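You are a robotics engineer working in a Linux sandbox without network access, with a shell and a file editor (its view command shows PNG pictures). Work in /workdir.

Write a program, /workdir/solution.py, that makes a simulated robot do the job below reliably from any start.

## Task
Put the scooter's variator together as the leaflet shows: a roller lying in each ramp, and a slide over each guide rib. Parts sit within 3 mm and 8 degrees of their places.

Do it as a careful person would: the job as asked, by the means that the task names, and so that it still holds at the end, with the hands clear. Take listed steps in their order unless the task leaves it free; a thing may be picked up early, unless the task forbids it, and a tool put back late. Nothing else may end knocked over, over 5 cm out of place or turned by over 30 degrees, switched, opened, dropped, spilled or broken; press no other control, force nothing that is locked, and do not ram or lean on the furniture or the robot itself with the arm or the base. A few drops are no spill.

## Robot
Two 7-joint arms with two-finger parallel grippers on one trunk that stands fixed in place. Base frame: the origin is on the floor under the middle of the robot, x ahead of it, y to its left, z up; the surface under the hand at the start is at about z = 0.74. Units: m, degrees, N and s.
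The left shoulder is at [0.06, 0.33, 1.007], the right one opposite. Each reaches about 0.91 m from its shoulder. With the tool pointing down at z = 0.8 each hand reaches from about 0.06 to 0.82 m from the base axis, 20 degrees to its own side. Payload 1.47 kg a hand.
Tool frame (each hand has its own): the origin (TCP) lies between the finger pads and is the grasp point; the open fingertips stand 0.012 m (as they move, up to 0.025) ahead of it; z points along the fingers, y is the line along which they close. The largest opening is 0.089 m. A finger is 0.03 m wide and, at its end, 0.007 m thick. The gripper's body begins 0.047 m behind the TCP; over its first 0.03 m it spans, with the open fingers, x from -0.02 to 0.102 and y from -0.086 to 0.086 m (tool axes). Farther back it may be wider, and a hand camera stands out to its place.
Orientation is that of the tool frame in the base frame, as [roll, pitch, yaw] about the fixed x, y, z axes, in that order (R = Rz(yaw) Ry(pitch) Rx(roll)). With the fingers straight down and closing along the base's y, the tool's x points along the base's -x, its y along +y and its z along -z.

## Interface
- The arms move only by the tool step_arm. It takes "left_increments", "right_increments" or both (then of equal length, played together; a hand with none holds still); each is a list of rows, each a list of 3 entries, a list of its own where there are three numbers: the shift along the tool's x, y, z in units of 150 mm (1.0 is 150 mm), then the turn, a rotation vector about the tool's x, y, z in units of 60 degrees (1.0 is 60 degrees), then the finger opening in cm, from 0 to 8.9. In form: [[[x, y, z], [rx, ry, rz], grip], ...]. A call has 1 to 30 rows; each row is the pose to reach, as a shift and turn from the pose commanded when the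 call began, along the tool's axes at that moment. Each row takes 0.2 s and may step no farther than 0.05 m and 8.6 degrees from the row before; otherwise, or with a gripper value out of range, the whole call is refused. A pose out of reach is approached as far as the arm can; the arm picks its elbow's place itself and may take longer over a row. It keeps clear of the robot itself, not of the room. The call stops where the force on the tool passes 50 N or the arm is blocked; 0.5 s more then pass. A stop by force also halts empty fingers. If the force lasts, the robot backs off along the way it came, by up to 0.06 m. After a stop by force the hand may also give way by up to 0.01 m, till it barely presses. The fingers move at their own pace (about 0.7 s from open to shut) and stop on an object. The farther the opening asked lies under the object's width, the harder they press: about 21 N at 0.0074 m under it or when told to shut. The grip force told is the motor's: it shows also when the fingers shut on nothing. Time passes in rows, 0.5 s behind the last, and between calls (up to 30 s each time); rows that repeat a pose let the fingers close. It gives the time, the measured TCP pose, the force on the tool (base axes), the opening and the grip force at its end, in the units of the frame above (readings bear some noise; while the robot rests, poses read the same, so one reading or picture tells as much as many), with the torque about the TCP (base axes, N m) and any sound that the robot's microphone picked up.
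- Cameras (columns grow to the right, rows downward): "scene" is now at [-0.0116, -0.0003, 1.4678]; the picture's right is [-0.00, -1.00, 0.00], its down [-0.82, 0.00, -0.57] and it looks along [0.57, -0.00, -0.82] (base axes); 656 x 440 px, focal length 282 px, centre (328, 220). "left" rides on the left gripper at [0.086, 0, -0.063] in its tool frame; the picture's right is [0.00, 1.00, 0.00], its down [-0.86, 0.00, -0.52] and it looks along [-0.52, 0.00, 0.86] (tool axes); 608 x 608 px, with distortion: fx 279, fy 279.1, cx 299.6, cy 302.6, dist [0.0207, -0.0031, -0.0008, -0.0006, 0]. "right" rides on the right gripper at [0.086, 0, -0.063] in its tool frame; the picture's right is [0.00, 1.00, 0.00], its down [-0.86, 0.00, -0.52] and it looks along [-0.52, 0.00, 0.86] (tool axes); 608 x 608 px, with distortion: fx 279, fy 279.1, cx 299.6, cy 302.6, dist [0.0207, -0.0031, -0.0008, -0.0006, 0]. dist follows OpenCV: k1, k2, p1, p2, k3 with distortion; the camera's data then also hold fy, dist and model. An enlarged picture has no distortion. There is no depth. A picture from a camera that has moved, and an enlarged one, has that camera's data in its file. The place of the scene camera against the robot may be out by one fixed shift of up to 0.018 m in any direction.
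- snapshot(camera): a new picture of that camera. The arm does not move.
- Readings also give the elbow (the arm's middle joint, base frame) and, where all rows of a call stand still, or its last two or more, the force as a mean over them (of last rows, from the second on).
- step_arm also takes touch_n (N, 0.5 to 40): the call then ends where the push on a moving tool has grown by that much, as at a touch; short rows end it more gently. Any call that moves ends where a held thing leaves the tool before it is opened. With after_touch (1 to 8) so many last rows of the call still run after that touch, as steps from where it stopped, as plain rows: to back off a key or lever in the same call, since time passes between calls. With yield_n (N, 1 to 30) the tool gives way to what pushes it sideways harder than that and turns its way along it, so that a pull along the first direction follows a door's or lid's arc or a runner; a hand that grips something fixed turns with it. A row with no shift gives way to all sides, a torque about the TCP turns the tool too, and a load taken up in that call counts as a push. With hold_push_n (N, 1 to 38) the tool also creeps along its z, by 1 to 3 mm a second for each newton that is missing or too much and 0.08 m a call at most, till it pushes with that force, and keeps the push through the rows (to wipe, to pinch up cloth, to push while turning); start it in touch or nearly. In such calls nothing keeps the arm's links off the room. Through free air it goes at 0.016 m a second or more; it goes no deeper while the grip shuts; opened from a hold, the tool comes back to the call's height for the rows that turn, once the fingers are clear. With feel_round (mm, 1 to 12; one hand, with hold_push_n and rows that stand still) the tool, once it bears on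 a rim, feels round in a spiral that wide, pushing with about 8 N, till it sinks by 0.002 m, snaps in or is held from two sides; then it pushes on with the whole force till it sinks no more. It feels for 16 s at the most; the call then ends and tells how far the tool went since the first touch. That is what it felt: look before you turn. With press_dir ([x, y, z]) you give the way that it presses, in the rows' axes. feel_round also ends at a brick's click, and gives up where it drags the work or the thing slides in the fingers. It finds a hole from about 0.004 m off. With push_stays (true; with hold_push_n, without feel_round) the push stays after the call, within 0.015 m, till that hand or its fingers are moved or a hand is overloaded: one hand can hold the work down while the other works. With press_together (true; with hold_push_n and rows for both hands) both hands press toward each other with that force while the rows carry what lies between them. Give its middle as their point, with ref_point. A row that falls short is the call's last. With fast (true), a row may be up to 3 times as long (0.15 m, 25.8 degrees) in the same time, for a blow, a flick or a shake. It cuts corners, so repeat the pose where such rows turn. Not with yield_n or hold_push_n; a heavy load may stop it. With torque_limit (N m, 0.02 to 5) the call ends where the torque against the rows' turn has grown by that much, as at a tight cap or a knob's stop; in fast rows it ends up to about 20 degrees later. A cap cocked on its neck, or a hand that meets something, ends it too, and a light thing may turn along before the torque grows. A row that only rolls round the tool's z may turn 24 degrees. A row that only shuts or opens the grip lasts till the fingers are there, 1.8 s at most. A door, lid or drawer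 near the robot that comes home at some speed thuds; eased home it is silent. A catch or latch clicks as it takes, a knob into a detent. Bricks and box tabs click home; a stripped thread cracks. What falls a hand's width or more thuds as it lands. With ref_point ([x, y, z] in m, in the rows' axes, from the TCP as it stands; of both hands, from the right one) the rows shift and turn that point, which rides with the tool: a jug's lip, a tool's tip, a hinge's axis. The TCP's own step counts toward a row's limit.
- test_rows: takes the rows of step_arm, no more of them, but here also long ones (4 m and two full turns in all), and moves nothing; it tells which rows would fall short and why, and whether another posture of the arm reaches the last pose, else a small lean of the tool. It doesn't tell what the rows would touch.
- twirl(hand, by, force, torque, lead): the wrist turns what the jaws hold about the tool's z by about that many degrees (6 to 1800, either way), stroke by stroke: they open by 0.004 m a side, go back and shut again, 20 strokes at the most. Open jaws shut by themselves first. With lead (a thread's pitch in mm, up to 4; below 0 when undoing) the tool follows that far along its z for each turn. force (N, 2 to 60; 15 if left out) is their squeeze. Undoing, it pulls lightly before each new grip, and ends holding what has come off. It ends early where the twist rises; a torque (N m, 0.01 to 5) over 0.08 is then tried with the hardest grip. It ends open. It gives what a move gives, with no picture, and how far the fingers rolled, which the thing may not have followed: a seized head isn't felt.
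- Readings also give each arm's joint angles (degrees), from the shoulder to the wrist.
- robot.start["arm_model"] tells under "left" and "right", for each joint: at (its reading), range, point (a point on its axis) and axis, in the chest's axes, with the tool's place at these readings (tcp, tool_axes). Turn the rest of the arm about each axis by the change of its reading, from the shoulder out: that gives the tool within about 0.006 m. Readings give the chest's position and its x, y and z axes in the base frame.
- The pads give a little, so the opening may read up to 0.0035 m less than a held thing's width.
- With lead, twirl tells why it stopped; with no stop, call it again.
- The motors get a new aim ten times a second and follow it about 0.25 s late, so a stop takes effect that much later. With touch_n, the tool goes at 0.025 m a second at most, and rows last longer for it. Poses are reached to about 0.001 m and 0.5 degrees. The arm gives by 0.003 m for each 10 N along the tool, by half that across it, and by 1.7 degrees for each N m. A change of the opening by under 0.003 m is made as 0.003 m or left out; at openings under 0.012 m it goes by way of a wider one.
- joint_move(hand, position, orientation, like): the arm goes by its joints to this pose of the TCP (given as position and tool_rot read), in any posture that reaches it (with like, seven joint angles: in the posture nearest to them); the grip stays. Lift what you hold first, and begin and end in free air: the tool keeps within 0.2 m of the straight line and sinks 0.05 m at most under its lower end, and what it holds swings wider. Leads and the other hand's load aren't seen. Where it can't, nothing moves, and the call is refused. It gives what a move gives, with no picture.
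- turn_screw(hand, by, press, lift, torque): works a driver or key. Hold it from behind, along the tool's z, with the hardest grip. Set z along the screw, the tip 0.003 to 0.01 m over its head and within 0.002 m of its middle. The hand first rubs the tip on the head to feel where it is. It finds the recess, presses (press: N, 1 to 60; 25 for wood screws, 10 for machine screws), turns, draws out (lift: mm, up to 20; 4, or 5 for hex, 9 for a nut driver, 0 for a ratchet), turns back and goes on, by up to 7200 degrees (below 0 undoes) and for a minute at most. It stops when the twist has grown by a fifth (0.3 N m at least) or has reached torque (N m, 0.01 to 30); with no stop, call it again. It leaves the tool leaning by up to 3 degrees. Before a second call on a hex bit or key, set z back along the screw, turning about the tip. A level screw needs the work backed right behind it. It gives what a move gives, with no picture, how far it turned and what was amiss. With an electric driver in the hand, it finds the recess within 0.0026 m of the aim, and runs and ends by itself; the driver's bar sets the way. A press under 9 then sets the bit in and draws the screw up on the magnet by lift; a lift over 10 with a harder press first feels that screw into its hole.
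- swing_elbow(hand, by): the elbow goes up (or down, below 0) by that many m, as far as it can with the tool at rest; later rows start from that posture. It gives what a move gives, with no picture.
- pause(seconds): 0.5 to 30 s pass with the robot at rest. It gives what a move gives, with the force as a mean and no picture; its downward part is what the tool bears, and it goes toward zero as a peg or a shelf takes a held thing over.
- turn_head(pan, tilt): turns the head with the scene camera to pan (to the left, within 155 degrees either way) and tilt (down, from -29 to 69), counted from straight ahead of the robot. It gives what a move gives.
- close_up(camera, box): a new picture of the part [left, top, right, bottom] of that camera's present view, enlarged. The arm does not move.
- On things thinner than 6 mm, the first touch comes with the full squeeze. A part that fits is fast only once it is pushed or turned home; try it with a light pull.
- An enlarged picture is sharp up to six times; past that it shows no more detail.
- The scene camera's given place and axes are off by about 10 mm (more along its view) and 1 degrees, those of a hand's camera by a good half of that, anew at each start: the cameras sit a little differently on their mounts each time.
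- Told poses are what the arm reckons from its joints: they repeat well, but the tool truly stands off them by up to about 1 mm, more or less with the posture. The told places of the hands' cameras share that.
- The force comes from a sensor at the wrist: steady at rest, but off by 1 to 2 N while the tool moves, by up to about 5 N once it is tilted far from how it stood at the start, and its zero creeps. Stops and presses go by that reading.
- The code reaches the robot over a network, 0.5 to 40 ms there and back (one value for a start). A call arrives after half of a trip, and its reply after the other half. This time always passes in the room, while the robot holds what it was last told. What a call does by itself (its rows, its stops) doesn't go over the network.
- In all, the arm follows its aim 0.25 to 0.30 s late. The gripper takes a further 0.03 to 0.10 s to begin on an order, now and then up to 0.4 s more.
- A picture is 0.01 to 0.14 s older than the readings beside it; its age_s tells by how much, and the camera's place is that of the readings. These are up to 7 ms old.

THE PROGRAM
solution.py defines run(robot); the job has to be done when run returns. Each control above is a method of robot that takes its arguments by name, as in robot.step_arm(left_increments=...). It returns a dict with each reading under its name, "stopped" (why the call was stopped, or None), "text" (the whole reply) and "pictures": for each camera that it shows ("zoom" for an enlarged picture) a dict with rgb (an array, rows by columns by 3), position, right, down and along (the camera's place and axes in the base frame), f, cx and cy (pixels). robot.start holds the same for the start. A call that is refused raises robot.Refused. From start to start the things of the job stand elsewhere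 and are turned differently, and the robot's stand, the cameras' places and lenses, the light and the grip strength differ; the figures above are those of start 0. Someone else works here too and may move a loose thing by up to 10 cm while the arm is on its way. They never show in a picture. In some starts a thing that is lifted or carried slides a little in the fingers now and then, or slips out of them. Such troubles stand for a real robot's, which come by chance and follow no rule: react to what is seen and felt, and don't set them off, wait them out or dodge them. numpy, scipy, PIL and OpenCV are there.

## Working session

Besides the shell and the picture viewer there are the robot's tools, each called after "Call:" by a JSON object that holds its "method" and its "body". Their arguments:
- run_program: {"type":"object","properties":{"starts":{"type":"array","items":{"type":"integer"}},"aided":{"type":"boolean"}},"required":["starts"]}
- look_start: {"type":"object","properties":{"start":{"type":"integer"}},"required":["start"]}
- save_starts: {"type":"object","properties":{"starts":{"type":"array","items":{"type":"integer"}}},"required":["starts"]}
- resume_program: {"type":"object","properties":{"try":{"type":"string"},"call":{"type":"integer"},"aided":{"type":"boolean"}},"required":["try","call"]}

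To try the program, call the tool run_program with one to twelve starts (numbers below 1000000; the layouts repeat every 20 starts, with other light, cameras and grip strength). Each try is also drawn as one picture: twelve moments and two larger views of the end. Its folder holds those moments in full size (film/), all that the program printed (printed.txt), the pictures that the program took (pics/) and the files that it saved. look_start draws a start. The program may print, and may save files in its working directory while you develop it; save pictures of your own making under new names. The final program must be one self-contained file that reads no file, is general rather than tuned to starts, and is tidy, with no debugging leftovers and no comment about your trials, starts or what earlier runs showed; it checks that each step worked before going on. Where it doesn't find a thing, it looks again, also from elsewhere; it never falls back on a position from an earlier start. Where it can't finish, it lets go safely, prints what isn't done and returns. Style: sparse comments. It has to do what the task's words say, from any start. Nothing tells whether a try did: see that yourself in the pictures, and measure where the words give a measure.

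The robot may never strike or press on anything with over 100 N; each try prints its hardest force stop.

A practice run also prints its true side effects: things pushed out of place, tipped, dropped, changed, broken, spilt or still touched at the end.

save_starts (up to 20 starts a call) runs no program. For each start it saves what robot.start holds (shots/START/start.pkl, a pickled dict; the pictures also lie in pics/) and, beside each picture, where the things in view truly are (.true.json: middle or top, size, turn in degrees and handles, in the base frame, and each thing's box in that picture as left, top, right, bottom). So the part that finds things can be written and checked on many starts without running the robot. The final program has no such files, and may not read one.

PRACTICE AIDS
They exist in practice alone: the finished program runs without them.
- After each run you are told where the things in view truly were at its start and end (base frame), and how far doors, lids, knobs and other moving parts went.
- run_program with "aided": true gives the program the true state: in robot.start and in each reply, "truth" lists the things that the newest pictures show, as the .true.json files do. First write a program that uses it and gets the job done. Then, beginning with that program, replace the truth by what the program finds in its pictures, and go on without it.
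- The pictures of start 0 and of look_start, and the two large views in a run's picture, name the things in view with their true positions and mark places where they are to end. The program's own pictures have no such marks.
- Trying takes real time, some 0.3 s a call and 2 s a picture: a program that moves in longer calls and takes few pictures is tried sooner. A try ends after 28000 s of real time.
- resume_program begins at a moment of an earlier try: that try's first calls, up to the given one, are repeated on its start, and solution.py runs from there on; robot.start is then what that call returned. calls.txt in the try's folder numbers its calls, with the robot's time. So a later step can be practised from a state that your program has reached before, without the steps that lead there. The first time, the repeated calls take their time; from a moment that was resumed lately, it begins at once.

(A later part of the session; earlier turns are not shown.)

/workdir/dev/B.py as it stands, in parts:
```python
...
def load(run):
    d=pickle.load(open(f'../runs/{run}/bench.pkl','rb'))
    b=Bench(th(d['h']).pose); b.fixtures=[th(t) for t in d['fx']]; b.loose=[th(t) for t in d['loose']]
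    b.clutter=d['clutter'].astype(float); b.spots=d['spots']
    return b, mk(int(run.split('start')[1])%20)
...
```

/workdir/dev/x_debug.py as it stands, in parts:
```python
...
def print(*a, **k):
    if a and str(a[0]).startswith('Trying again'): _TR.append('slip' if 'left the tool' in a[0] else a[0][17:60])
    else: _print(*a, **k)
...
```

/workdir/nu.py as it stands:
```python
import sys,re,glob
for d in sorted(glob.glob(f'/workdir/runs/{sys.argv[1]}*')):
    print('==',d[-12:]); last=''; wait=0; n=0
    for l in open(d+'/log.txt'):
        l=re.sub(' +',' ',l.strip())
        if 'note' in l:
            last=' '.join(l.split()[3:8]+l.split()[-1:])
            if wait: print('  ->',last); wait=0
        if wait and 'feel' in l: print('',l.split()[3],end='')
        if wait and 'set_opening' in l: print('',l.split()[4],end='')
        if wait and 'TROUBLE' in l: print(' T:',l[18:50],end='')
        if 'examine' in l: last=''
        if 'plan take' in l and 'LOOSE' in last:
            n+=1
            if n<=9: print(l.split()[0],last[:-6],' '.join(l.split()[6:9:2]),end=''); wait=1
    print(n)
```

Call:
{"method": "resume_program", "body": {"try": "022_start1", "call": 131}}

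```text
start 1: the program ran to its end; ended at 1003 s after 239 calls; force stops 4, the hardest at 54 N; side effects: none; picture: runs/023_start1/film.png
truly, at the start (base frame, m): green roller middle [0.39, -0.037, 0.749], turned 157.0 degrees; green roller middle [0.411, 0.327, 0.749], turned 2.0 degrees; green roller middle [0.614, 0.205, 0.749], turned 19.0 degrees; green roller middle [0.342, 0.121, 0.758], turned 54.0 degrees; green roller middle [0.318, -0.042, 0.749], turned 100.0 degrees; green roller middle [0.297, 0.209, 0.749], turned 153.0 degrees; steel sleeve middle [0.351, 0.006, 0.759], turned -140.0 degrees; ramp plate middle [0.539, -0.265, 0.764], turned 163.0 degrees; white slide middle [0.275, -0.228, 0.748], turned -15.0 degrees; white slide middle [0.341, 0.057, 0.748], turned -52.0 degrees; white slide middle [0.479, -0.142, 0.748], turned 166.0 degrees; slide board middle [0.447, -0.272, 0.748], turned -79.0 degrees; roller board middle [0.437, 0.165, 0.746], turned -90.0 degrees; orange plug middle [0.479, -0.418, 0.746], turned -90.0 degrees; orange lead middle [0.369, -0.442, 0.742]; orange plug middle [0.479, -0.466, 0.746], turned -90.0 degrees
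truly, at the end (base frame, m): green roller middle [0.512, -0.034, 0.779], turned -180.0 degrees; green roller middle [0.411, 0.327, 0.749], turned 2.0 degrees; green roller middle [0.614, 0.205, 0.749], turned 19.0 degrees; green roller middle [0.342, 0.121, 0.758], turned 54.0 degrees; green roller middle [0.474, -0.057, 0.779], turned 58.0 degrees; green roller middle [0.474, -0.012, 0.779], turned 121.0 degrees; steel sleeve middle [0.487, -0.035, 0.769], turned -125.0 degrees; ramp plate middle [0.539, -0.265, 0.764], turned 163.0 degrees; white slide middle [0.275, -0.228, 0.748], turned -15.0 degrees; white slide middle [0.341, 0.057, 0.748], turned -52.0 degrees; white slide middle [0.479, -0.142, 0.748], turned 166.0 degrees; roller board middle [0.437, 0.165, 0.746], turned -90.0 degrees; yellow lead middle [0.369, -0.558, 0.742]; orange lead middle [0.369, -0.442, 0.742]; yellow plug middle [0.479, -0.582, 0.746], turned -90.0 degrees; yellow plug middle [0.479, -0.534, 0.746], turned -90.0 degrees
RuntimeError: end of test
calls 238 cpu 412 seated 4 {'the right arm was stopped: stopped in row 1': 1, 'the right arm was stopped: stopped in row 4': 1, 'the right arm was stopped: stopped in row 5': 2, 'the right hand fell short.': 1, 'found no way to get there.': 1, 'the fingers met something beside a roller.': 1, 'a roller is no longer where it was.': 1}
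```

```bash
cd /workdir/dev; echo 7 > N
```

```text
(no output)
```

Call:
{"method": "resume_program", "body": {"try": "022_start7", "call": 122}}

```text
start 7: the program ran to its end; ended at 726 s after 143 calls; force stops 0; side effects: none; picture: runs/024_start7/film.png
truly, at the start (base frame, m): green roller middle [0.388, 0.028, 0.749], turned 114.0 degrees; green roller middle [0.426, 0.086, 0.749], turned -8.0 degrees; green roller middle [0.626, 0.219, 0.749], turned -55.0 degrees; green roller middle [0.459, 0.229, 0.758], turned 16.0 degrees; green roller middle [0.622, -0.001, 0.749], turned -89.0 degrees; green roller middle [0.513, 0.09, 0.757], turned -93.0 degrees; steel sleeve middle [0.33, -0.013, 0.759], turned -176.0 degrees; ramp plate middle [0.548, -0.164, 0.761], turned -120.0 degrees; white slide middle [0.429, -0.041, 0.748], turned 37.0 degrees; white slide middle [0.462, -0.137, 0.757], turned 1.0 degrees; white slide middle [0.346, 0.044, 0.748], turned 67.0 degrees; roller board middle [0.498, 0.235, 0.746], turned -90.0 degrees; slide board middle [0.503, -0.211, 0.748], turned -91.0 degrees
truly, at the end (base frame, m): green roller middle [0.524, 0.037, 0.779], turned 118.0 degrees; green roller middle [0.426, 0.086, 0.749], turned -8.0 degrees; green roller middle [0.626, 0.219, 0.749], turned -55.0 degrees; green roller middle [0.55, -0.007, 0.779], turned 120.0 degrees; green roller middle [0.622, -0.001, 0.749], turned -89.0 degrees; green roller middle [0.513, 0.09, 0.757], turned -93.0 degrees; steel sleeve middle [0.537, 0.015, 0.769], turned 168.0 degrees; ramp plate middle [0.548, -0.164, 0.761], turned -120.0 degrees; white slide middle [0.429, -0.041, 0.748], turned 37.0 degrees; white slide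 middle [0.462, -0.137, 0.757], turned 1.0 degrees; white slide middle [0.346, 0.044, 0.748], turned 67.0 degrees; roller board middle [0.498, 0.235, 0.746], turned -90.0 degrees; slide board middle [0.503, -0.211, 0.748], turned -91.0 degrees; leaflet middle [0.769, 0.049, 0.873], turned -93.0 degrees; yellow lead middle [0.419, -0.508, 0.742]; orange lead middle [0.419, -0.392, 0.742]
RuntimeError: end of test
calls 142 cpu 272 seated 3 {'found no way to get there.': 1, 'found no way to look there.': 2}
```

```bash
cd /workdir; python3 nu.py '02[34]'
```

```text
== s/023_start1
[166 Roller r27.32 a-90.1 z43.25 zaxis-89.8/90.0 cost47.6 DRAG gap0.0 left2.8  -> Roller r28.17 a-90.0 z43.44 zaxis-90.0/90.1 LOOSE
[180 Roller r28.26 a-89.8 z43.25 zaxis-89.9/90.0 cost37.7 left left2.4 T:  the fingers met something besid  -> Roller r28.36 a-90.1 z42.96 zaxis-90.1/90.1 LOOSE
[201 Roller r28.15 a-90.0 z43.40 zaxis-89.8/90.0 cost37.2 right T:  a roller is no longer where it   -> Roller r28.30 a-90.1 z43.12 zaxis-90.0/90.1 LOOSE
[218 Roller r28.22 a-89.9 z43.40 zaxis-89.8/90.0 cost35.6 left left0.0 gap14.4 left0.0 gap16.3  -> Roller r25.85 a-29.6 z39.12 zaxis-120.5/88.9 SEATED
4
== s/024_start7
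[128 Roller r25.81 a-85.8 z43.76 zaxis-179.9/62.3 cost0.3 NUDGE left0.0 left0.0 gap15.2 gap15.6  -> Roller r25.68 a-88.8 z39.42 zaxis179.6/90.6 SEATED
1
```

```bash
cd /workdir; grep -vE "^   [A-Z]|^\[[0-9]+ c[0-9]+\] scan " runs/023_start1/log.txt | sed -E 's/ +/ /g' | awk '/TROUBLE/{sub(/stopped in row.*measured one/,"")} {print}' | cut -c1-150 | head -64; grep -B2 TROUBLE runs/024_start7/log.txt | cut -c1-150
```

```text
[11 c7] set_opening 18 gap17.6 F[0.0, -0.1, -0.6] sq0.1
[14 c7] set_opening 70 gap69.6 F[0.2, -0.2, -0.6] sq0.1
[16 c8] calibrate True [ 1.5 3.6 -2. ] [-0.2 -0.5 -0.2]
[16 c8] plan look there cost7.0 0.1s left [533.6 0.9 892.4] yaw40 tilt30 roll0
[18 c11] measure_housing [486.2 -35.7 739.1] 30.0 white[179.6 170. 149.6] [215.3 212.4 191.9]
[23 c11] set_opening 18 gap18.4 F[-0.1, 0.2, 0.0] sq0.1
[26 c11] set_opening 70 gap70.4 F[0.0, 0.1, 0.1] sq0.1
[28 c12] calibrate True [1.1 0.5 9. ] [ 0. -0.5 -0.4]
[28 c12] plan look there cost6.7 0.1s right [482.6 -16.6 896.9] yaw-20 tilt0 roll0
[30 c14] measure_housing [488. -35.5 739.7] 29.9 white[193.1 170. 140.8] [215.3 212.4 191.9]
[38 c38] survey 
[38 c38] plan look there cost6.3 0.0s right [ 458.1 -145. 873.7] yaw-40 tilt0 roll0
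[40 c39] examine Sleeve [ 485.9 -152.1 758.9] up[-0.01, 0.81, 0.59] yaw21 s0.42 c1.0 d [10.6 7.2 2.1] 
[41 c46] plan look there cost5.7 0.0s right [ 486.4 -140. 873.7] yaw-120 tilt0 roll0
[43 c48] examine Sleeve [ 472.6 -171.6 757.5] up[-0.01, 0.91, 0.42] yaw-59 s0.31 c0.0 d [ -2.7 -12.3 0.7] 
[44 c57] plan look there cost8.3 0.3s right [ 607.8 -304.6 884.5] yaw-60 tilt-20 roll0
[46 c58] examine Sleeve [ 660. -387.3 749.1] up[-0.0, 1.0, -0.04] yaw87 s0.32 c1.0 d [ 6.2 -3. -8. ] 
[47 c65] plan look there cost9.4 0.5s right [ 724.8 -441. 878.7] yaw-60 tilt-20 roll0
[49 c66] examine Sleeve [ 774.8 -509.2 762.8] up[-0.0, 1.0, -0.07] yaw86 s0.41 c1.0 d [ 4. 11.6 11.4] 
[50 c71] plan look there cost8.1 0.1s right [ 717.1 -523.1 871.7] yaw-160 tilt15 roll0
[50 c71] plan get there cost5.0 0.4s 3 z955 None
[51 c71] STOP stopped in row 18 (right hand): the force on the tool passed its limit at 54 N (the readings are from after the stop); the commanded pos
[51 c71] TROUBLE the right arm was stopped:  [ 3.9 37.3 -18.5 69.7 15.9 65.3 -47.4] [ 736.9 -416.2 962.2] yaw-148 tilt9 roll4 
[52 c71] STOP stopped in row 4 (right hand): the force on the tool passed its limit at 50 N (the readings are from after the stop); the commanded pose
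[52 c71] TROUBLE the right arm was stopped:  [ 4.1 35.8 -18.2 71.8 15.7 64.7 -48.7] [ 732.1 -412.3 964.6] yaw-147 tilt10 roll4 
[53 c72] STOP stopped in row 5 (right hand): the force on the tool passed its limit at 50 N (the readings are from after the stop); the commanded pose
[53 c72] TROUBLE the right arm was stopped:  [ 3.8 34.7 -17.3 72.1 14.4 67.7 -52.8] [ 718.7 -408.7 967. ] yaw-142 tilt8 roll3 
[54 c72] STOP stopped in row 5 (right hand): the force on the tool passed its limit at 50 N (the readings are from after the stop); the commanded pose
[54 c72] TROUBLE the right arm was stopped:  [ 3.8 31.5 -16.3 75.9 12.8 68.1 -58.7] [ 702.2 -405.1 970.5] yaw-135 tilt6 roll3 
[63 c92] survey 
[63 c92] plan look there cost9.1 0.3s right [ 606.5 -292.2 887.8] yaw-60 tilt-20 roll0
[65 c93] examine Sleeve [ 662.9 -371.6 762.5] up[-0.02, 0.94, 0.33] yaw-17 s0.34 c1.0 d [10.4 0.3 2. ] 
[66 c97] plan look there cost9.7 0.5s right [ 608.5 -295.7 890.6] yaw-240 tilt50 roll0
[69 c98] examine Sleeve [ 664.4 -378.7 755.6] up[-0.0, 0.99, 0.14] yaw92 s0.51 c1.0 d [11.8 -6.7 -4.9] 
[70 c102] plan look there cost8.3 0.2s right [ 681.4 -536.8 908. ] yaw20 tilt0 roll0
[72 c103] examine Sleeve [ 732.4 -532.3 744.4] up[-0.0, 1.0, -0.05] yaw1 s0.57 c1.0 d [ 10.7 -10.2 -12.4] 
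[73 c118] plan look there cost8.2 0.2s right [ 680.8 -541.9 908.9] yaw20 tilt0 roll0
[75 c118] examine Sleeve [ 714.4 -534.7 757. ] up[-0.01, 0.97, 0.24] yaw-179 s0.49 c1.0 d [-6.9 -7.4 -0.8] 
[76 c127] plan look there cost8.2 0.2s right [ 674.5 -547.7 906.2] yaw20 tilt0 roll0
[78 c128] examine Sleeve [ 722.6 -527.4 755.6] up[-0.02, 0.91, 0.42] yaw82 s0.51 c1.0 d [7.6 5.5 0.5] 
[79 c135] plan look there cost8.2 0.2s right [ 680. -555.1 909.1] yaw20 tilt0 roll0
[81 c136] examine Sleeve [ 720.7 -531.9 743.7] up[0.0, 0.99, -0.16] yaw1 s0.51 c1.0 d [ 0.3 8.5 -14.3] 
[82 c141] plan look there cost8.2 0.2s right [ 680.4 -555.6 909. ] yaw20 tilt0 roll0
[84 c142] examine Sleeve [ 720.8 -529.4 759.7] up[-0.02, 0.91, 0.41] yaw82 s0.50 c1.0 d [ 0. 11.5 1.8] 
[85 c151] plan look there cost8.2 0.2s right [ 680.7 -555.6 909. ] yaw20 tilt0 roll0
[87 c152] examine Sleeve [ 721. -529.4 759.3] up[-0.02, 0.92, 0.4] yaw82 s0.48 c1.0 d [-0.1 11.6 1.4] 
[88 c156] plan look there cost8.2 0.2s right [ 681.3 -543.4 908.8] yaw20 tilt0 roll0
[91 c157] examine Sleeve [ 733.6 -531.6 742.6] up[-0.01, 1.0, -0.09] yaw3 s0.53 c1.0 d [ 11.9 -2.9 -15.1] 
[92 c168] plan look there cost8.2 0.2s right [ 680.2 -554.7 909. ] yaw20 tilt0 roll0
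[95 c169] examine Sleeve [ 719.9 -531.6 745.1] up[-0.01, 0.98, 0.22] yaw-178 s0.53 c1.0 d [ -0.7 8.5 -12.8] 
[96 c180] plan look there cost8.2 0.2s right [ 680.5 -555.3 909. ] yaw20 tilt0 roll0
[98 c181] examine Sleeve [ 721.5 -531.9 743.5] up[0.0, 0.99, -0.16] yaw3 s0.52 c1.0 d [ 0.5 8.7 -14.3] 
[99 c190] plan look there cost8.2 0.2s right [ 681. -543.1 908.8] yaw20 tilt0 roll0
[101 c190] TROUBLE the right hand fell short [ -7.5 43.3 -20.3 66.3 15.7 73.3 133.9] [ 679.8 -548.9 908.9] yaw19 tilt-1 roll1 
[111 c209] survey 
[111 c209] plan look there cost6.3 0.0s right [ 458.2 -145. 873.7] yaw-40 tilt0 roll0
[114 c210] examine Sleeve [ 485. -151.8 760.7] up[-0.02, 0.82, 0.57] yaw21 s0.44 c1.0 d [9.7 7.5 4. ] 
[115 c217] plan look there cost5.7 0.0s right [ 486.4 -140. 873.7] yaw-120 tilt0 roll0
[117 c218] examine Sleeve [ 469.6 -162.8 758. ] up[-0.0, 1.0, -0.07] yaw99 s0.30 c0.4 d [-5.7 -3.4 1.2] 
[118 c227] plan look there cost9.1 0.5s right [ 588.3 -270.8 915.9] yaw-60 tilt-20 roll0
[120 c228] examine Sleeve [ 661.8 -389.7 746.9] up[-0.0, 1.0, -0.02] yaw88 s0.33 c1.0 d [ 8. -5.4 -10.3] 
[121 c235] plan look there cost10.5 0.6s right [ 601.7 -294. 934.7] yaw-240 tilt50 roll0
[124 c236] examine Sleeve [ 664. -391.3 760.1] up[-0.02, 0.98, 0.17] yaw91 s0.47 c1.0 d [10.2 -7. 2.8] 
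[125 c242] plan look there cost9.6 0.6s right [ 688.2 -586.3 950.8] yaw60 tilt0 roll0
[47 c65]   plan look there cost13.4 1.2s right [ 694.1 -915.2  932. ] yaw-220 tilt50 roll0
[47 c67]   NO PLAN get there 1.5s
[47 c67] TROUBLE found no way to get there [ 15.3  39.7  -7.5  80.6 -17.6  60.9 -81.9] [ 700.9 -290.2  860.2] yaw-80 tilt-20 roll0 
--
[68 c123] scan Roller [515.  90. 756.] 0.90; Slide [346.  44. 748.] 0.88; Roller [627. 220. 749.] 0.81; Roller [426.  87. 749.] 0.73; Roller [622.  -1
[68 c125]   NO PLAN look there 2.4s
[68 c125] TROUBLE found no way to look there
--
[89 c182] scan Roller [515.  90. 756.] 0.89; Slide [346.  44. 748.] 0.87; Roller [627. 220. 749.] 0.81; Roller [623.  -0. 750.] 0.77; Roller [426.  87
[89 c184]   NO PLAN look there 2.4s
[89 c184] TROUBLE found no way to look there
```

```bash
cd /workdir; ls runs/023_start1/film; grep -E "^(18[0-6]|5[0-4]) " runs/023_start1/calls.txt | head -12; ls runs/023_start1/pics | grep scene | head -4; python3 - <<'E'
import json,glob,numpy as np
R=[]
for n in range(20):
    T=[t for f in glob.glob(f'shots/{n}/pics/*.true.json') for t in (lambda d:d if isinstance(d,list) else d.get('things',d))(json.load(open(f)))]
    if n==0: print(T[0])
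E
```

```text
00_0s.png
01_44s.png
02_99s.png
03_150s.png
04_229s.png
05_292s.png
06_403s.png
07_487s.png
08_684s.png
09_860s.png
10_927s.png
11_1003s.png
50 118.7 s close_up
51 120.3 s step_arm
52 125.5 s step_arm
53 126.8 s step_arm
54 128.6 s step_arm
180 414.8 s step_arm
181 414.9 s close_up
182 415.8 s close_up
183 425.2 s step_arm
184 426.8 s step_arm
185 428.4 s step_arm
186 430.0 s step_arm
164_scene.json
164_scene.png
193_scene.json
193_scene.png
{'name': 'green roller', 'centre': [0.532, 0.06, 0.749], 'size': [0.018, 0.014, 0.018], 'yaw': -6.0, 'tilt': 0, 'foot_top_z': [0.74, 0.758], 'box': [308, 206, 313, 212]}
```

View /workdir/runs/023_start1/film.png

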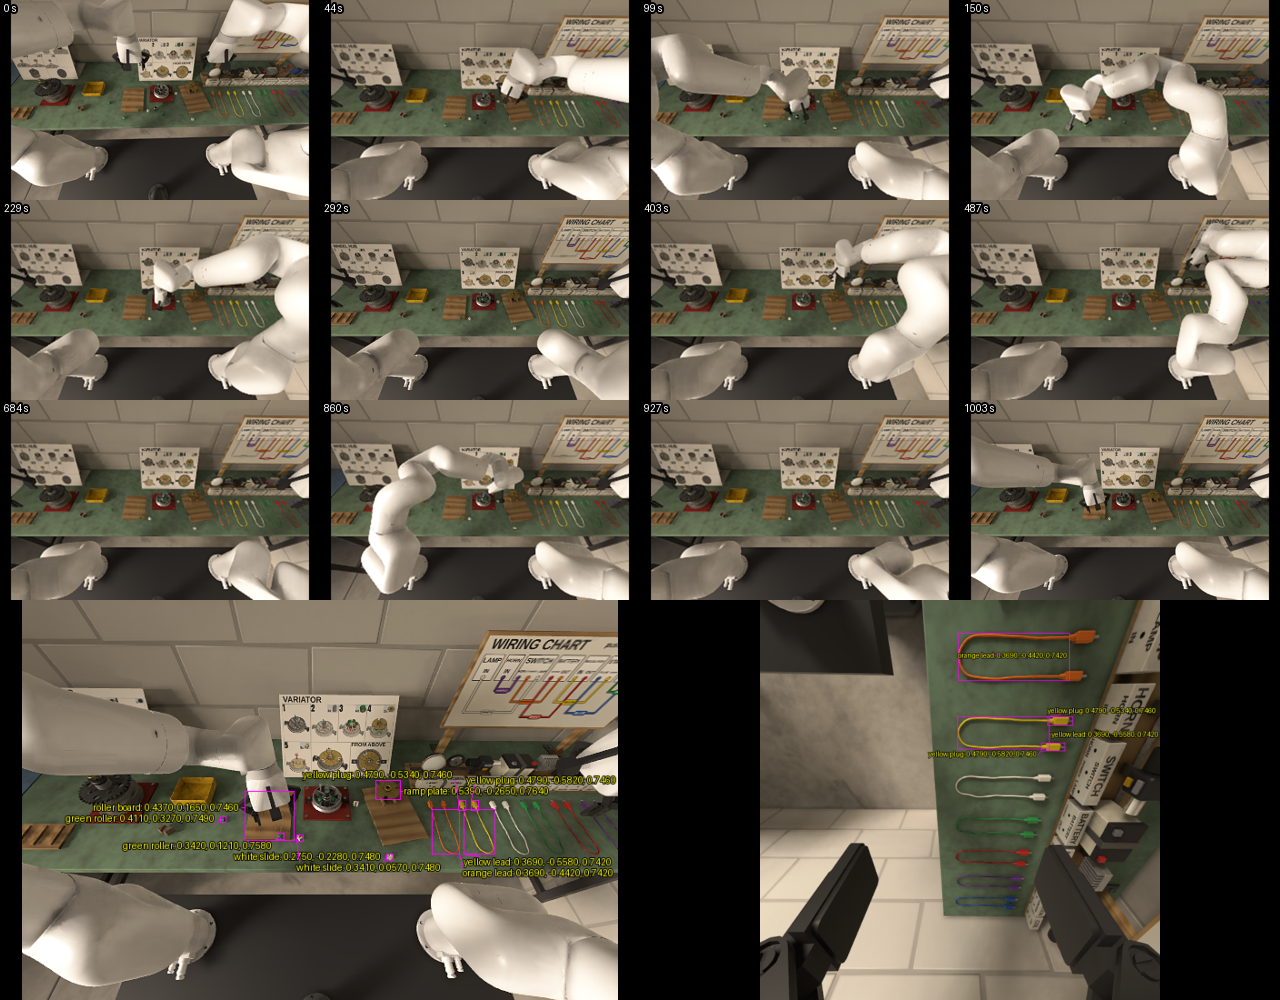

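```bash
cd /workdir/dev; wc -l *.py; cat mk.sh; cat f_task.py
```

```text
    10 B.py
    17 L.py
    34 S.py
    97 a_base.py
   190 a_motion.py
   332 b_shapes.py
    45 base0.py
   239 c_vision.py
   258 d_arm.py
    11 ds.py
    25 e1.py
    29 e2.py
    34 e3.py
    21 e4.py
    47 e5.py
   390 e_plan.py
   424 f_task.py
    12 g1.py
    11 g2.py
    30 g3.py
    32 g4.py
    23 g5.py
    21 g6.py
    20 g7.py
    20 g8.py
    39 g9.py
    81 geo.py
    60 mc.py
     3 sub.py
    34 t1.py
    14 t2.py
     7 t3.py
    17 t4.py
    25 t5.py
    16 t6.py
    27 t7.py
    13 t8.py
    14 u1.py
    19 u2.py
    12 u3.py
     3 u4.py
    12 v1.py
    18 v2.py
     6 v3.py
    10 v4.py
    23 v5.py
    21 v6.py
    13 v7.py
    14 v8.py
    11 v9.py
    13 w1.py
    16 w2.py
    13 w3.py
   100 x_debug.py
    17 x_exp.py
    17 x_exp0.py
    24 x_fault.py
    22 x_log.py
    22 x_res.py
  3128 total
#!/bin/bash
cd /workdir/dev; cat a_base.py b_shapes.py c_vision.py d_arm.py e_plan.py f_task.py "$@" > /workdir/solution.py; python3 -c "exec(open('/workdir/solution.py').read())" && wc -l /workdir/solution.py


class Fitter:
    def __init__(self, robot):
        self.robot = robot
        self.arms = [Arm(robot, "left", 1), Arm(robot, "right", -1)]
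        self.scene = Camera(robot, "scene")
        self.active = self.bench = None

    # Moving

    def travel(self, arm, goal):
        """Bring a hand to a pose; the other arm makes room first."""
        if self.active is not arm:
            self.park()
        self.active = arm
        self.bench.failed.append(goal)
        poses = []
        if not Pose(goal.R, (*goal.p[:2], arm.aim.p[2])).near(arm.aim, 4, 5):
            for lowest_jump in (0, 200, NEVER):
                poses, posture = decide(routes(self.bench, arm, goal, lowest_jump), "get there")
                if posture is None:
                    break
                arm.move(*poses[:2])
                if arm.jump(poses[2], posture):
                    poses = poses[3:]
                    break
        arm.move(*poses, goal)
        self.bench.failed.pop()

    def park(self):
        if self.active:
            self.active.opening = 89
            self.travel(self.active, self.active.parking)
            self.active = None

    def go_look(self, point, arms=None, seen_from=()):
        options = [option for arm in arms or self.arms
                   for option in viewpoints(self.bench, arm, point, norm(point - arm.chain.shoulder) / 100
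                                            + (arm is not self.active), seen_from)]
        arm, tool = decide(options, "look there")
        arm.opening = 89
        self.travel(arm, tool)
        return arm

    # Finding

    def find_housing(self):
        """The housing as the scene camera sees it, found by its red base."""
        grid = np.mgrid[150:1000:3, -700:700:3, 748:749].T[0]
        for pan, tilt in ((0, 54), (25, 50), (-25, 50)):
            self.robot.turn_head(pan=pan, tilt=tilt)
            wide = self.scene.snapshot()
            red = ndimage.binary_opening(wide.marks(is_red(*wide.colours()), grid), np.ones((3, 3)))
            labels, count = ndimage.label(ndimage.binary_closing(red, np.ones((19, 19))))
            areas = [grid[labels == label + 1] for label in range(count)]
            middles = [(area.min(0) + area.max(0)) / 2 for area in areas if len(area) > 500]
            for middle in sorted(middles, key=lambda point: abs(point[1])):
                picture = self.scene.look(middle + 20 * EZ, 105)
                housing = max((locate(picture, HOUSING, middle + dz * EZ, HOUSING.turns, 70, (30, 30, 30, 5, 5, 5), tries=4)
                               for dz in (-25, -5, 15, 35)), key=lambda thing: thing.score)
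                if housing.score > 0.55:
                    return wide, housing.pose
        raise Trouble("the housing is not to be seen")

    def set_bench(self, wide, seen, point, yaw):
        """Stand the housing level at a point, and correct the scene camera to agree with that."""
        self.bench = Bench(Pose(turn(EZ * yaw), point))
        self.scene.correction = wide.told.inverse() @ self.bench.centre @ seen.inverse() @ wide.told
        wide.eye = wide.told @ self.scene.correction
        self.bench.find_fixtures(wide)
        self.bench.map_clutter(wide, self.bench.known())
        self.scene.white = wide.white

    def measure_housing(self, arm):
        """The housing as a hand sees it. As it stands level and is grey, it also trues that camera's lean and colours."""
        centre, eyes = self.bench.centre, []
        for _ in range(3):
            self.go_look(centre(40 * EZ), [arm], eyes)
            picture = arm.look(centre(40 * EZ), 100)
            housing = max((locate(picture, HOUSING, centre(dz * EZ), HOUSING.turns, 50, (20, 20, 20, 5, 5, 5), tries=4)
                           for dz in (-12, 0, 12)), key=lambda thing: thing.score)
            lean = swing(housing.pose.R[:, 2], EZ)
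            if housing.score > 0.65 and norm(lean) < 2:
                pivot = arm.pose(15 * EZ)
                fix = Pose(turn(lean), pivot) @ Pose(None, -pivot)
                arm.set_mount(arm.pose.inverse() @ fix @ picture.eye)
                grey = np.median(picture.sample(picture.project(housing.pose(circle(49, 46, 2)[:, :3]))[None])[0], axis=0)
                arm.camera.white = grey * 170 / grey[1]
                return fix @ housing.pose
            eyes.append(picture.eye.p)
        raise Trouble(f"the {arm.name} hand's camera does not find the housing")

    def prepare(self):
        for arm in self.arms:
            if not arm.jump(arm.parking, arm.chain.solve(arm.parking)):
                arm.move(arm.parking)
        wide, seen = self.find_housing()
        yaw = heading(seen.R[:, 0])
        self.set_bench(wide, seen, wide.at_height(wide.project(seen.p), 740), yaw)
        poses = []
        for arm in self.arms:
            for y in (170, 300, 60):
                self.travel(arm, Pose(hand_axes(30 * arm.side), (380, y * arm.side, self.bench.table + 190)))
                if arm.calibrate():
                    break
            else:
                raise Trouble(f"the {arm.name} hand's camera does not find its fingers")
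            poses.append(self.measure_housing(arm))
        yaw += np.mean([wrap(heading(pose.R[:, 0]) - yaw, 120) for pose in poses])
        self.set_bench(wide, seen, np.mean([pose.p for pose in poses], axis=0), yaw)

    def survey(self):
        """Look over the whole bench with the scene camera."""
        bench = self.bench
        self.park()
        wide = self.scene.snapshot()
        bench.find_fixtures(wide)
        sharp = self.scene.mosaic(bench.centre.p + [(x, y, 0) for x in (-270, 340) for y in (-480, 480)])
        bench.loose = []
        for thing in on_bench(sharp, bench.wanted(), bench.table, bench.known()):
            alike = sum(other.shape is thing.shape for other in bench.loose)
            if norm(thing.pose.p - bench.centre.p) < 560 and alike < len(bench.free_seats(thing.shape)) + 1:
                bench.loose.append(thing)
        bench.map_clutter(wide, bench.known() + bench.loose)

    def scan(self, arm, point):
        """Enter the parts that a hand's camera shows on the bench round a point."""
        bench = self.bench
        for thing in on_bench(arm.look(point, 150), bench.wanted(), bench.table, bench.known() + [arm.fingers()])[::-1]:
            if thing.score > 0.65:
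                bench.note(thing)

    def scan_housing(self, shape, seen_from):
        """Enter a part that has fallen into the housing."""
        bench = self.bench
        arm = self.go_look(bench.centre(45 * EZ), seen_from=seen_from)
        if picture := self.refit_housing(arm):
            seen_from.append(picture.eye.p)
            for k in bench.free_seats(shape):
                self.confirm(arm, picture, shape, k)
            for thing in in_housing(picture, shape, bench.known()):
                if thing.score > SURE:
                    bench.note(thing)

    def refit_housing(self, arm, others=()):
        """Measure the housing anew from where the hand is now, as the arm's own error differs from place to place."""
        bench = self.bench
        picture = arm.look(bench.centre(45 * EZ), 62)
        housing = locate(picture, HOUSING, bench.centre.p, [turn(EZ * a) @ bench.centre.R for a in (0, -1, 1)], 5,
                         (3, 3, 3, 0.1, 0.1, 0.5), bench.known()[1:] + [arm.fingers(), *others])
        if housing.score < 0.5 or not housing.pose.near(bench.centre, 5, 2):
            return None
        bench.housing = housing
        return picture

    def confirm(self, arm, picture, shape, k):
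        """Whether a picture shows a part home in its seat; the bench is told."""
        bench = self.bench
        enough = 0.5 if bench.seated.pop((shape, k), None) else SURE
        seat, others = bench.housing.pose @ shape.seats[k], bench.known() + [arm.fingers()]
        fits = [refine([(picture, shape)], Pose(turn(EZ * a) @ seat.R, seat.p), 1.2, (0.15, 0.15, 0.15, 1, 1, 3), others)
                for a in (0, -3, 3)]
        thing = Thing(shape, *max(fits, key=lambda fit: fit[1]))
        if thing.score * max(0.75, picture.colour_agreement(thing, others)) > enough and thing.sits_at(seat, 1.4, 6.5):
            bench.note(thing)
        return (shape, k) in bench.seated

    def examine(self, shape, point, reach):
        """Measure a part near a point with a hand's camera, from a second side if need be; gives it if it is loose."""
        bench, eyes = self.bench, []
        for _ in range(2):
            arm = self.go_look(point, seen_from=eyes)
            if norm((point - bench.centre.p)[:2]) < 95:
                self.refit_housing(arm)
            picture = arm.look(point, shape.radius + reach + 8)
            for k, seat in bench.free_seats(shape).items():
                if norm(seat.p - point) < 12 and self.confirm(arm, picture, shape, k):
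                    return None
            others = [thing for thing in bench.obstacles() if thing not in bench.loose or norm(thing.pose.p - point) > 10]
            thing = locate(picture, shape, point, shape.turns, reach, (10, 10, 10, 15, 15, 15), others).levelled()
            if thing.score * picture.colour_agreement(thing, others) > SURE:
                bench.note(thing)
                return thing if thing in bench.loose else None
            eyes.append(picture.eye.p)
            self.scan(arm, point)
            if not bench.lacking(shape):
                break
        return None

    def check(self, shapes):
        """Look once more at the seated parts of some shapes."""
        bench = self.bench
        arm = self.go_look(bench.centre(45 * EZ))
        picture = self.refit_housing(arm)
        for shape, k in list(bench.seated):
            if shape in shapes and not (picture and self.confirm(arm, picture, shape, k)):
                bench.seated.pop((shape, k), None)
                self.examine(shape, bench.housing.pose(shape.seats[k].p), 8)

    def search(self, shape):
        """Account for the parts of a shape: from the head, then in the housing and over the bench with the hands."""
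        bench, eyes = self.bench, []
        self.survey()
        for guess in [thing for thing in bench.loose if thing.shape is shape and thing.score <= SURE]:
            if bench.lacking(shape) and guess in bench.loose:
                bench.loose.remove(guess)
                self.examine(shape, guess.pose.p, 0.6 * shape.radius)
        for _ in range(2):
            if bench.lacking(shape):
                self.scan_housing(shape, eyes)
        for x, y in ((70, 0), (0, 90), (0, -90), (-150, 0), (90, 230), (90, -230), (-120, 260), (-120, -260), (190, 330),
                     (190, -330)):
            if bench.lacking(shape):
                point = bench.centre.p + (x, y, 10)
                with suppress(Trouble):
                    self.scan(self.go_look(point), point)

    def next_part(self, shape):
        bench = self.bench
        hand = (self.active or self.arms[0]).chain.shoulder

        def doubt(thing):
            troubles = sum(norm(tool.p - thing.pose.p) < 40 for tool in bench.failed)
            in_the_way = norm((thing.pose.p - bench.centre.p)[:2]) < 50
            return not in_the_way, 2 * troubles + 20 * max(0, 0.72 - thing.score) + norm(thing.pose.p - hand) / 400

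        guess = min((thing for thing in bench.loose if thing.shape is shape), key=doubt, default=None)
        if guess is None:
            raise Trouble(f"a {shape.name} is not to be found")
        bench.loose.remove(guess)
        return self.examine(shape, guess.pose.p, 0.6 * shape.radius)

    # Handling

    def handle(self, part):
        """Bring a part a step nearer to its seat. A hand's pose counts as failed till it has served."""
        planner = Planner(self.bench, part.shape, part)
        self.bench.failed.append(part.pose)
        plan = decide(planner.nudges(self.arms, self.active) + planner.picks(self.arms, self.active)
                      + planner.drags(self.arms), f"take a {part.shape.name}")
        self.bench.failed[-1] = plan.tool
        if isinstance(plan, Drag):
            self.drag(part, *plan)
        elif isinstance(plan, Nudge):
            self.nudge(part, *plan)
        else:
            self.pick(part, *plan)
            self.put(plan.arm)

    def close_in(self, part, arm, tool, opening):
        """Come close over a part and measure it once more; gives the pose of the hand that suits it now."""
        arm.opening = opening
        self.travel(arm, tool.shifted(35 * approach(tool)))
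        picture = arm.look(part.pose.p, part.shape.radius + 10)
        others = self.bench.obstacles(part) + [arm.fingers()]
        again = locate(picture, part.shape, part.pose.p, [part.pose.R], 4, (0.5, 0.5, 0.3, 0.1, 0.1, 2), others)
        if again.score < 0.45 or not again.pose.near(part.pose, 4.5, 8):
            raise Trouble(f"a {part.shape.name} is no longer where it was")
        tool, part.pose = again.pose @ part.pose.inverse() @ tool, again.pose
        arm.move(tool.shifted(22 * approach(tool)))
        return tool

    def drag(self, part, arm, tool, stroke, shift):
        tool = self.close_in(part, arm, tool, 30)
        arm.set_opening(0)
        if 0.5 < arm.feel(tool.shifted(-3 * EZ), 3) < 5:
            arm.rub(arm.aim.shifted(stroke), 4)
        arm.move(arm.aim.shifted(25 * EZ), stride=5)
        self.bench.loose.remove(part)
        self.examine(part.shape, part.pose.p + shift, 12)

    def nudge(self, part, arm, tool, side):
        """One finger presses a wedged roller's raised end in; a light pinch then lets it sink between the walls."""
        for opening, aside, depth, pinch in ((70, 29.5, 3, ()), (21, 1.7, 0, (11, 15.5))):
            pose = tool.shifted((fingertip(14) - fingertip(opening)) * tool.R[:, 2] - aside * side)
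            arm.opening = opening
            self.travel(arm, pose.shifted(35 * EZ))
            arm.feel(pose.shifted(-depth * EZ), 5)
            for gap in pinch:
                arm.set_opening(gap)
            arm.move(pose.shifted(35 * EZ), stride=6)
        self.bench.loose.remove(part)
        self.examine(ROLLER, part.pose.p, 8)

    def pick(self, part, arm, tool, held, opening, grip):
        bench, shape = self.bench, part.shape
        tool = self.close_in(part, arm, tool, opening)
        if arm.feel(tool, 5) > 1.5:
            arm.move(tool.shifted(35 * approach(tool)), stride=10)
            raise Trouble(f"the fingers met something beside a {shape.name}")
        arm.set_opening(grip.width - 8)
        if not -4 < arm.gap - grip.width < 1.5:
            arm.set_opening(opening)
            arm.move(tool.shifted(35 * approach(tool)), stride=10)
            raise Trouble(f"the fingers missed a {shape.name}")
        bench.failed.pop()
        bench.loose.remove(part)
        arm.held, arm.grip = Thing(shape, held), grip
        body = part.pose(shape.edges[:, :3])
        shifts = [0 * EZ] + [size * way for size in (4, 9, 15) for way in AROUND[::2]]
        shift = max(shifts, key=lambda by: min(2, *(bench.room(body + by + z * EZ).min() for z in (8, 16))))
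        arm.move(tool.shifted(shift + 3 * EZ), tool.shifted(shift + 25 * EZ), stride=6)

    def inspect(self, arm):
        """Measure how the part lies in the fingers; gives it, unless it is not seen well."""
        shape = arm.held.shape
        if not arm.holds():
            raise Trouble(f"a {shape.name} slipped out of the fingers")
        picture = arm.look(arm.pose(arm.held.pose.p), shape.radius + 10)
        guess, axes, others = arm.pose @ arm.held.pose, arm.pose.R, [arm.fingers()]
        stiff = 5 if shape is PLATE else 0.1
        spread = (2, 1, 2, stiff, 15, stiff)
        thing = Thing(shape, *refine([(picture, shape)], guess, 2, spread, others, axes))
        if thing.score < 0.72:
            angles = (0,) if shape is ROLLER and arm.grip.seats else (0, -10, 10, -20, 20, -35, 35)
            slipped = locate(picture, shape, guess.p, [turn(axes[:, 1] * a) @ guess.R for a in angles], 8, spread, others,
                             axes=axes)
            thing = max(thing, slipped, key=lambda fit: fit.score)
        if thing.score < 0.5:
            return None
        arm.held = Thing(shape, arm.pose.inverse() @ thing.pose)
        return thing

    def put(self, arm, chances=4):
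        """Carry the part to its seat, or to the mat where the grip does not suit, and let go of it there."""
        shape = arm.held.shape
        sure = self.inspect(arm)
        for _ in range(16):
            planner = Planner(self.bench, shape)
            ways = [way for way in planner.ways_down(arm.held.pose.R, arm.grip) if chances > 0 or not way.seat]
            plan = decide(planner.puts(arm, arm.grip, arm.held.pose, ways, arm.aim, arm.joints), f"put a {shape.name} down")
            if not plan.hover.near(arm.aim, 3, 3):
                self.travel(arm, plan.hover)
            elif plan.seat and not sure:
                chances -= 1
            else:
                arm.move(plan.hover)
                self.bench.spots = self.bench.spots[norm((self.bench.spots - plan.tool(arm.held.pose.p))[:, :2]) > 40]
                if arm.feel(plan.tool, 10 if plan.seat else 4) < plan.leeway:
                    return self.release(arm, plan)
                chances -= 1
                arm.move(plan.hover, stride=6)
            sure = self.inspect(arm)
            if plan.seat and sure:
                sure = self.refit_housing(arm, [sure])
        raise Trouble(f"a {shape.name} does not go down")

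    def release(self, arm, plan):
        shape, point = arm.held.shape, plan.seat.p if plan.seat else arm.aim(arm.held.pose.p)
        arm.set_opening(arm.grip.width + SLACK)
        arm.held = None
        arm.move(arm.aim.shifted(16 * EZ), stride=5)
        arm.move(arm.aim.shifted(24 * EZ))
        for k, seat in self.bench.free_seats(shape).items():
            if norm(seat.p - point) < 1 and self.confirm(arm, arm.look(point, shape.radius + 10), shape, k):
                return
        self.examine(shape, point, 8 if plan.seat else 14)

    def recover(self):
        """After a trouble, finish with what is still held, or let the empty fingers go free."""
        arm = self.active
        if arm and arm.held:
            arm.set_opening(arm.opening)
            if arm.holds():
                return self.put(arm, chances=1)
            arm.held = None
            arm.move(arm.aim.shifted(40 * EZ), stride=10)

    def fit(self, *shapes):
        """Put in all parts of some shapes, in their order, and look them over at the end."""
        free_seats = self.bench.free_seats
        troubles, troubled = 0, False
        for _ in range(40):
            try:
                self.recover()
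                shape = next(filter(free_seats, shapes), None)
                if not shape:
                    self.check(shapes)
                    if not any(map(free_seats, shapes)):
                        return
                    continue
                if troubled or self.bench.lacking(shape):
                    self.search(shape)
                troubled = False
                if free_seats(shape) and (part := self.next_part(shape)):
                    self.handle(part)
            except Trouble as trouble:
                troubles, troubled = troubles + 1, True
                if troubles > 14:
                    raise
                print(f"Trying again, as {trouble}.")
        raise Trouble("too many attempts have failed")

    def assemble(self):
        self.prepare()
        self.fit(SLEEVE, ROLLER)
        self.fit(PLATE, SLIDE)

    def withdraw(self):
        """Lower what is still held till it touches, let go, and take the hand away."""
        arm = self.active
        if arm and arm.held:
            arm.feel(Pose(arm.aim.R, (*arm.aim.p[:2], self.bench.table + 20)), 4)
            arm.set_opening(arm.grip.width + 6)
            arm.held = None
            arm.move(arm.aim.shifted(60 * EZ), stride=10)
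        self.park()

    def missing(self):
        return ", ".join(f"{len(self.bench.free_seats(shape) if self.bench else shape.seats)} x {shape.name}"
                         for shape in ORDER if not self.bench or self.bench.free_seats(shape))


def run(robot):
    fitter = Fitter(robot)
    try:
        fitter.assemble()
    except (Trouble, robot.Refused) as trouble:
        print(f"Not done, as {trouble}. Not in place: {fitter.missing()}.")
    try:
        fitter.withdraw()
    except (Trouble, robot.Refused) as trouble:
        print(f"The hand is not clear, as {trouble}.")
```

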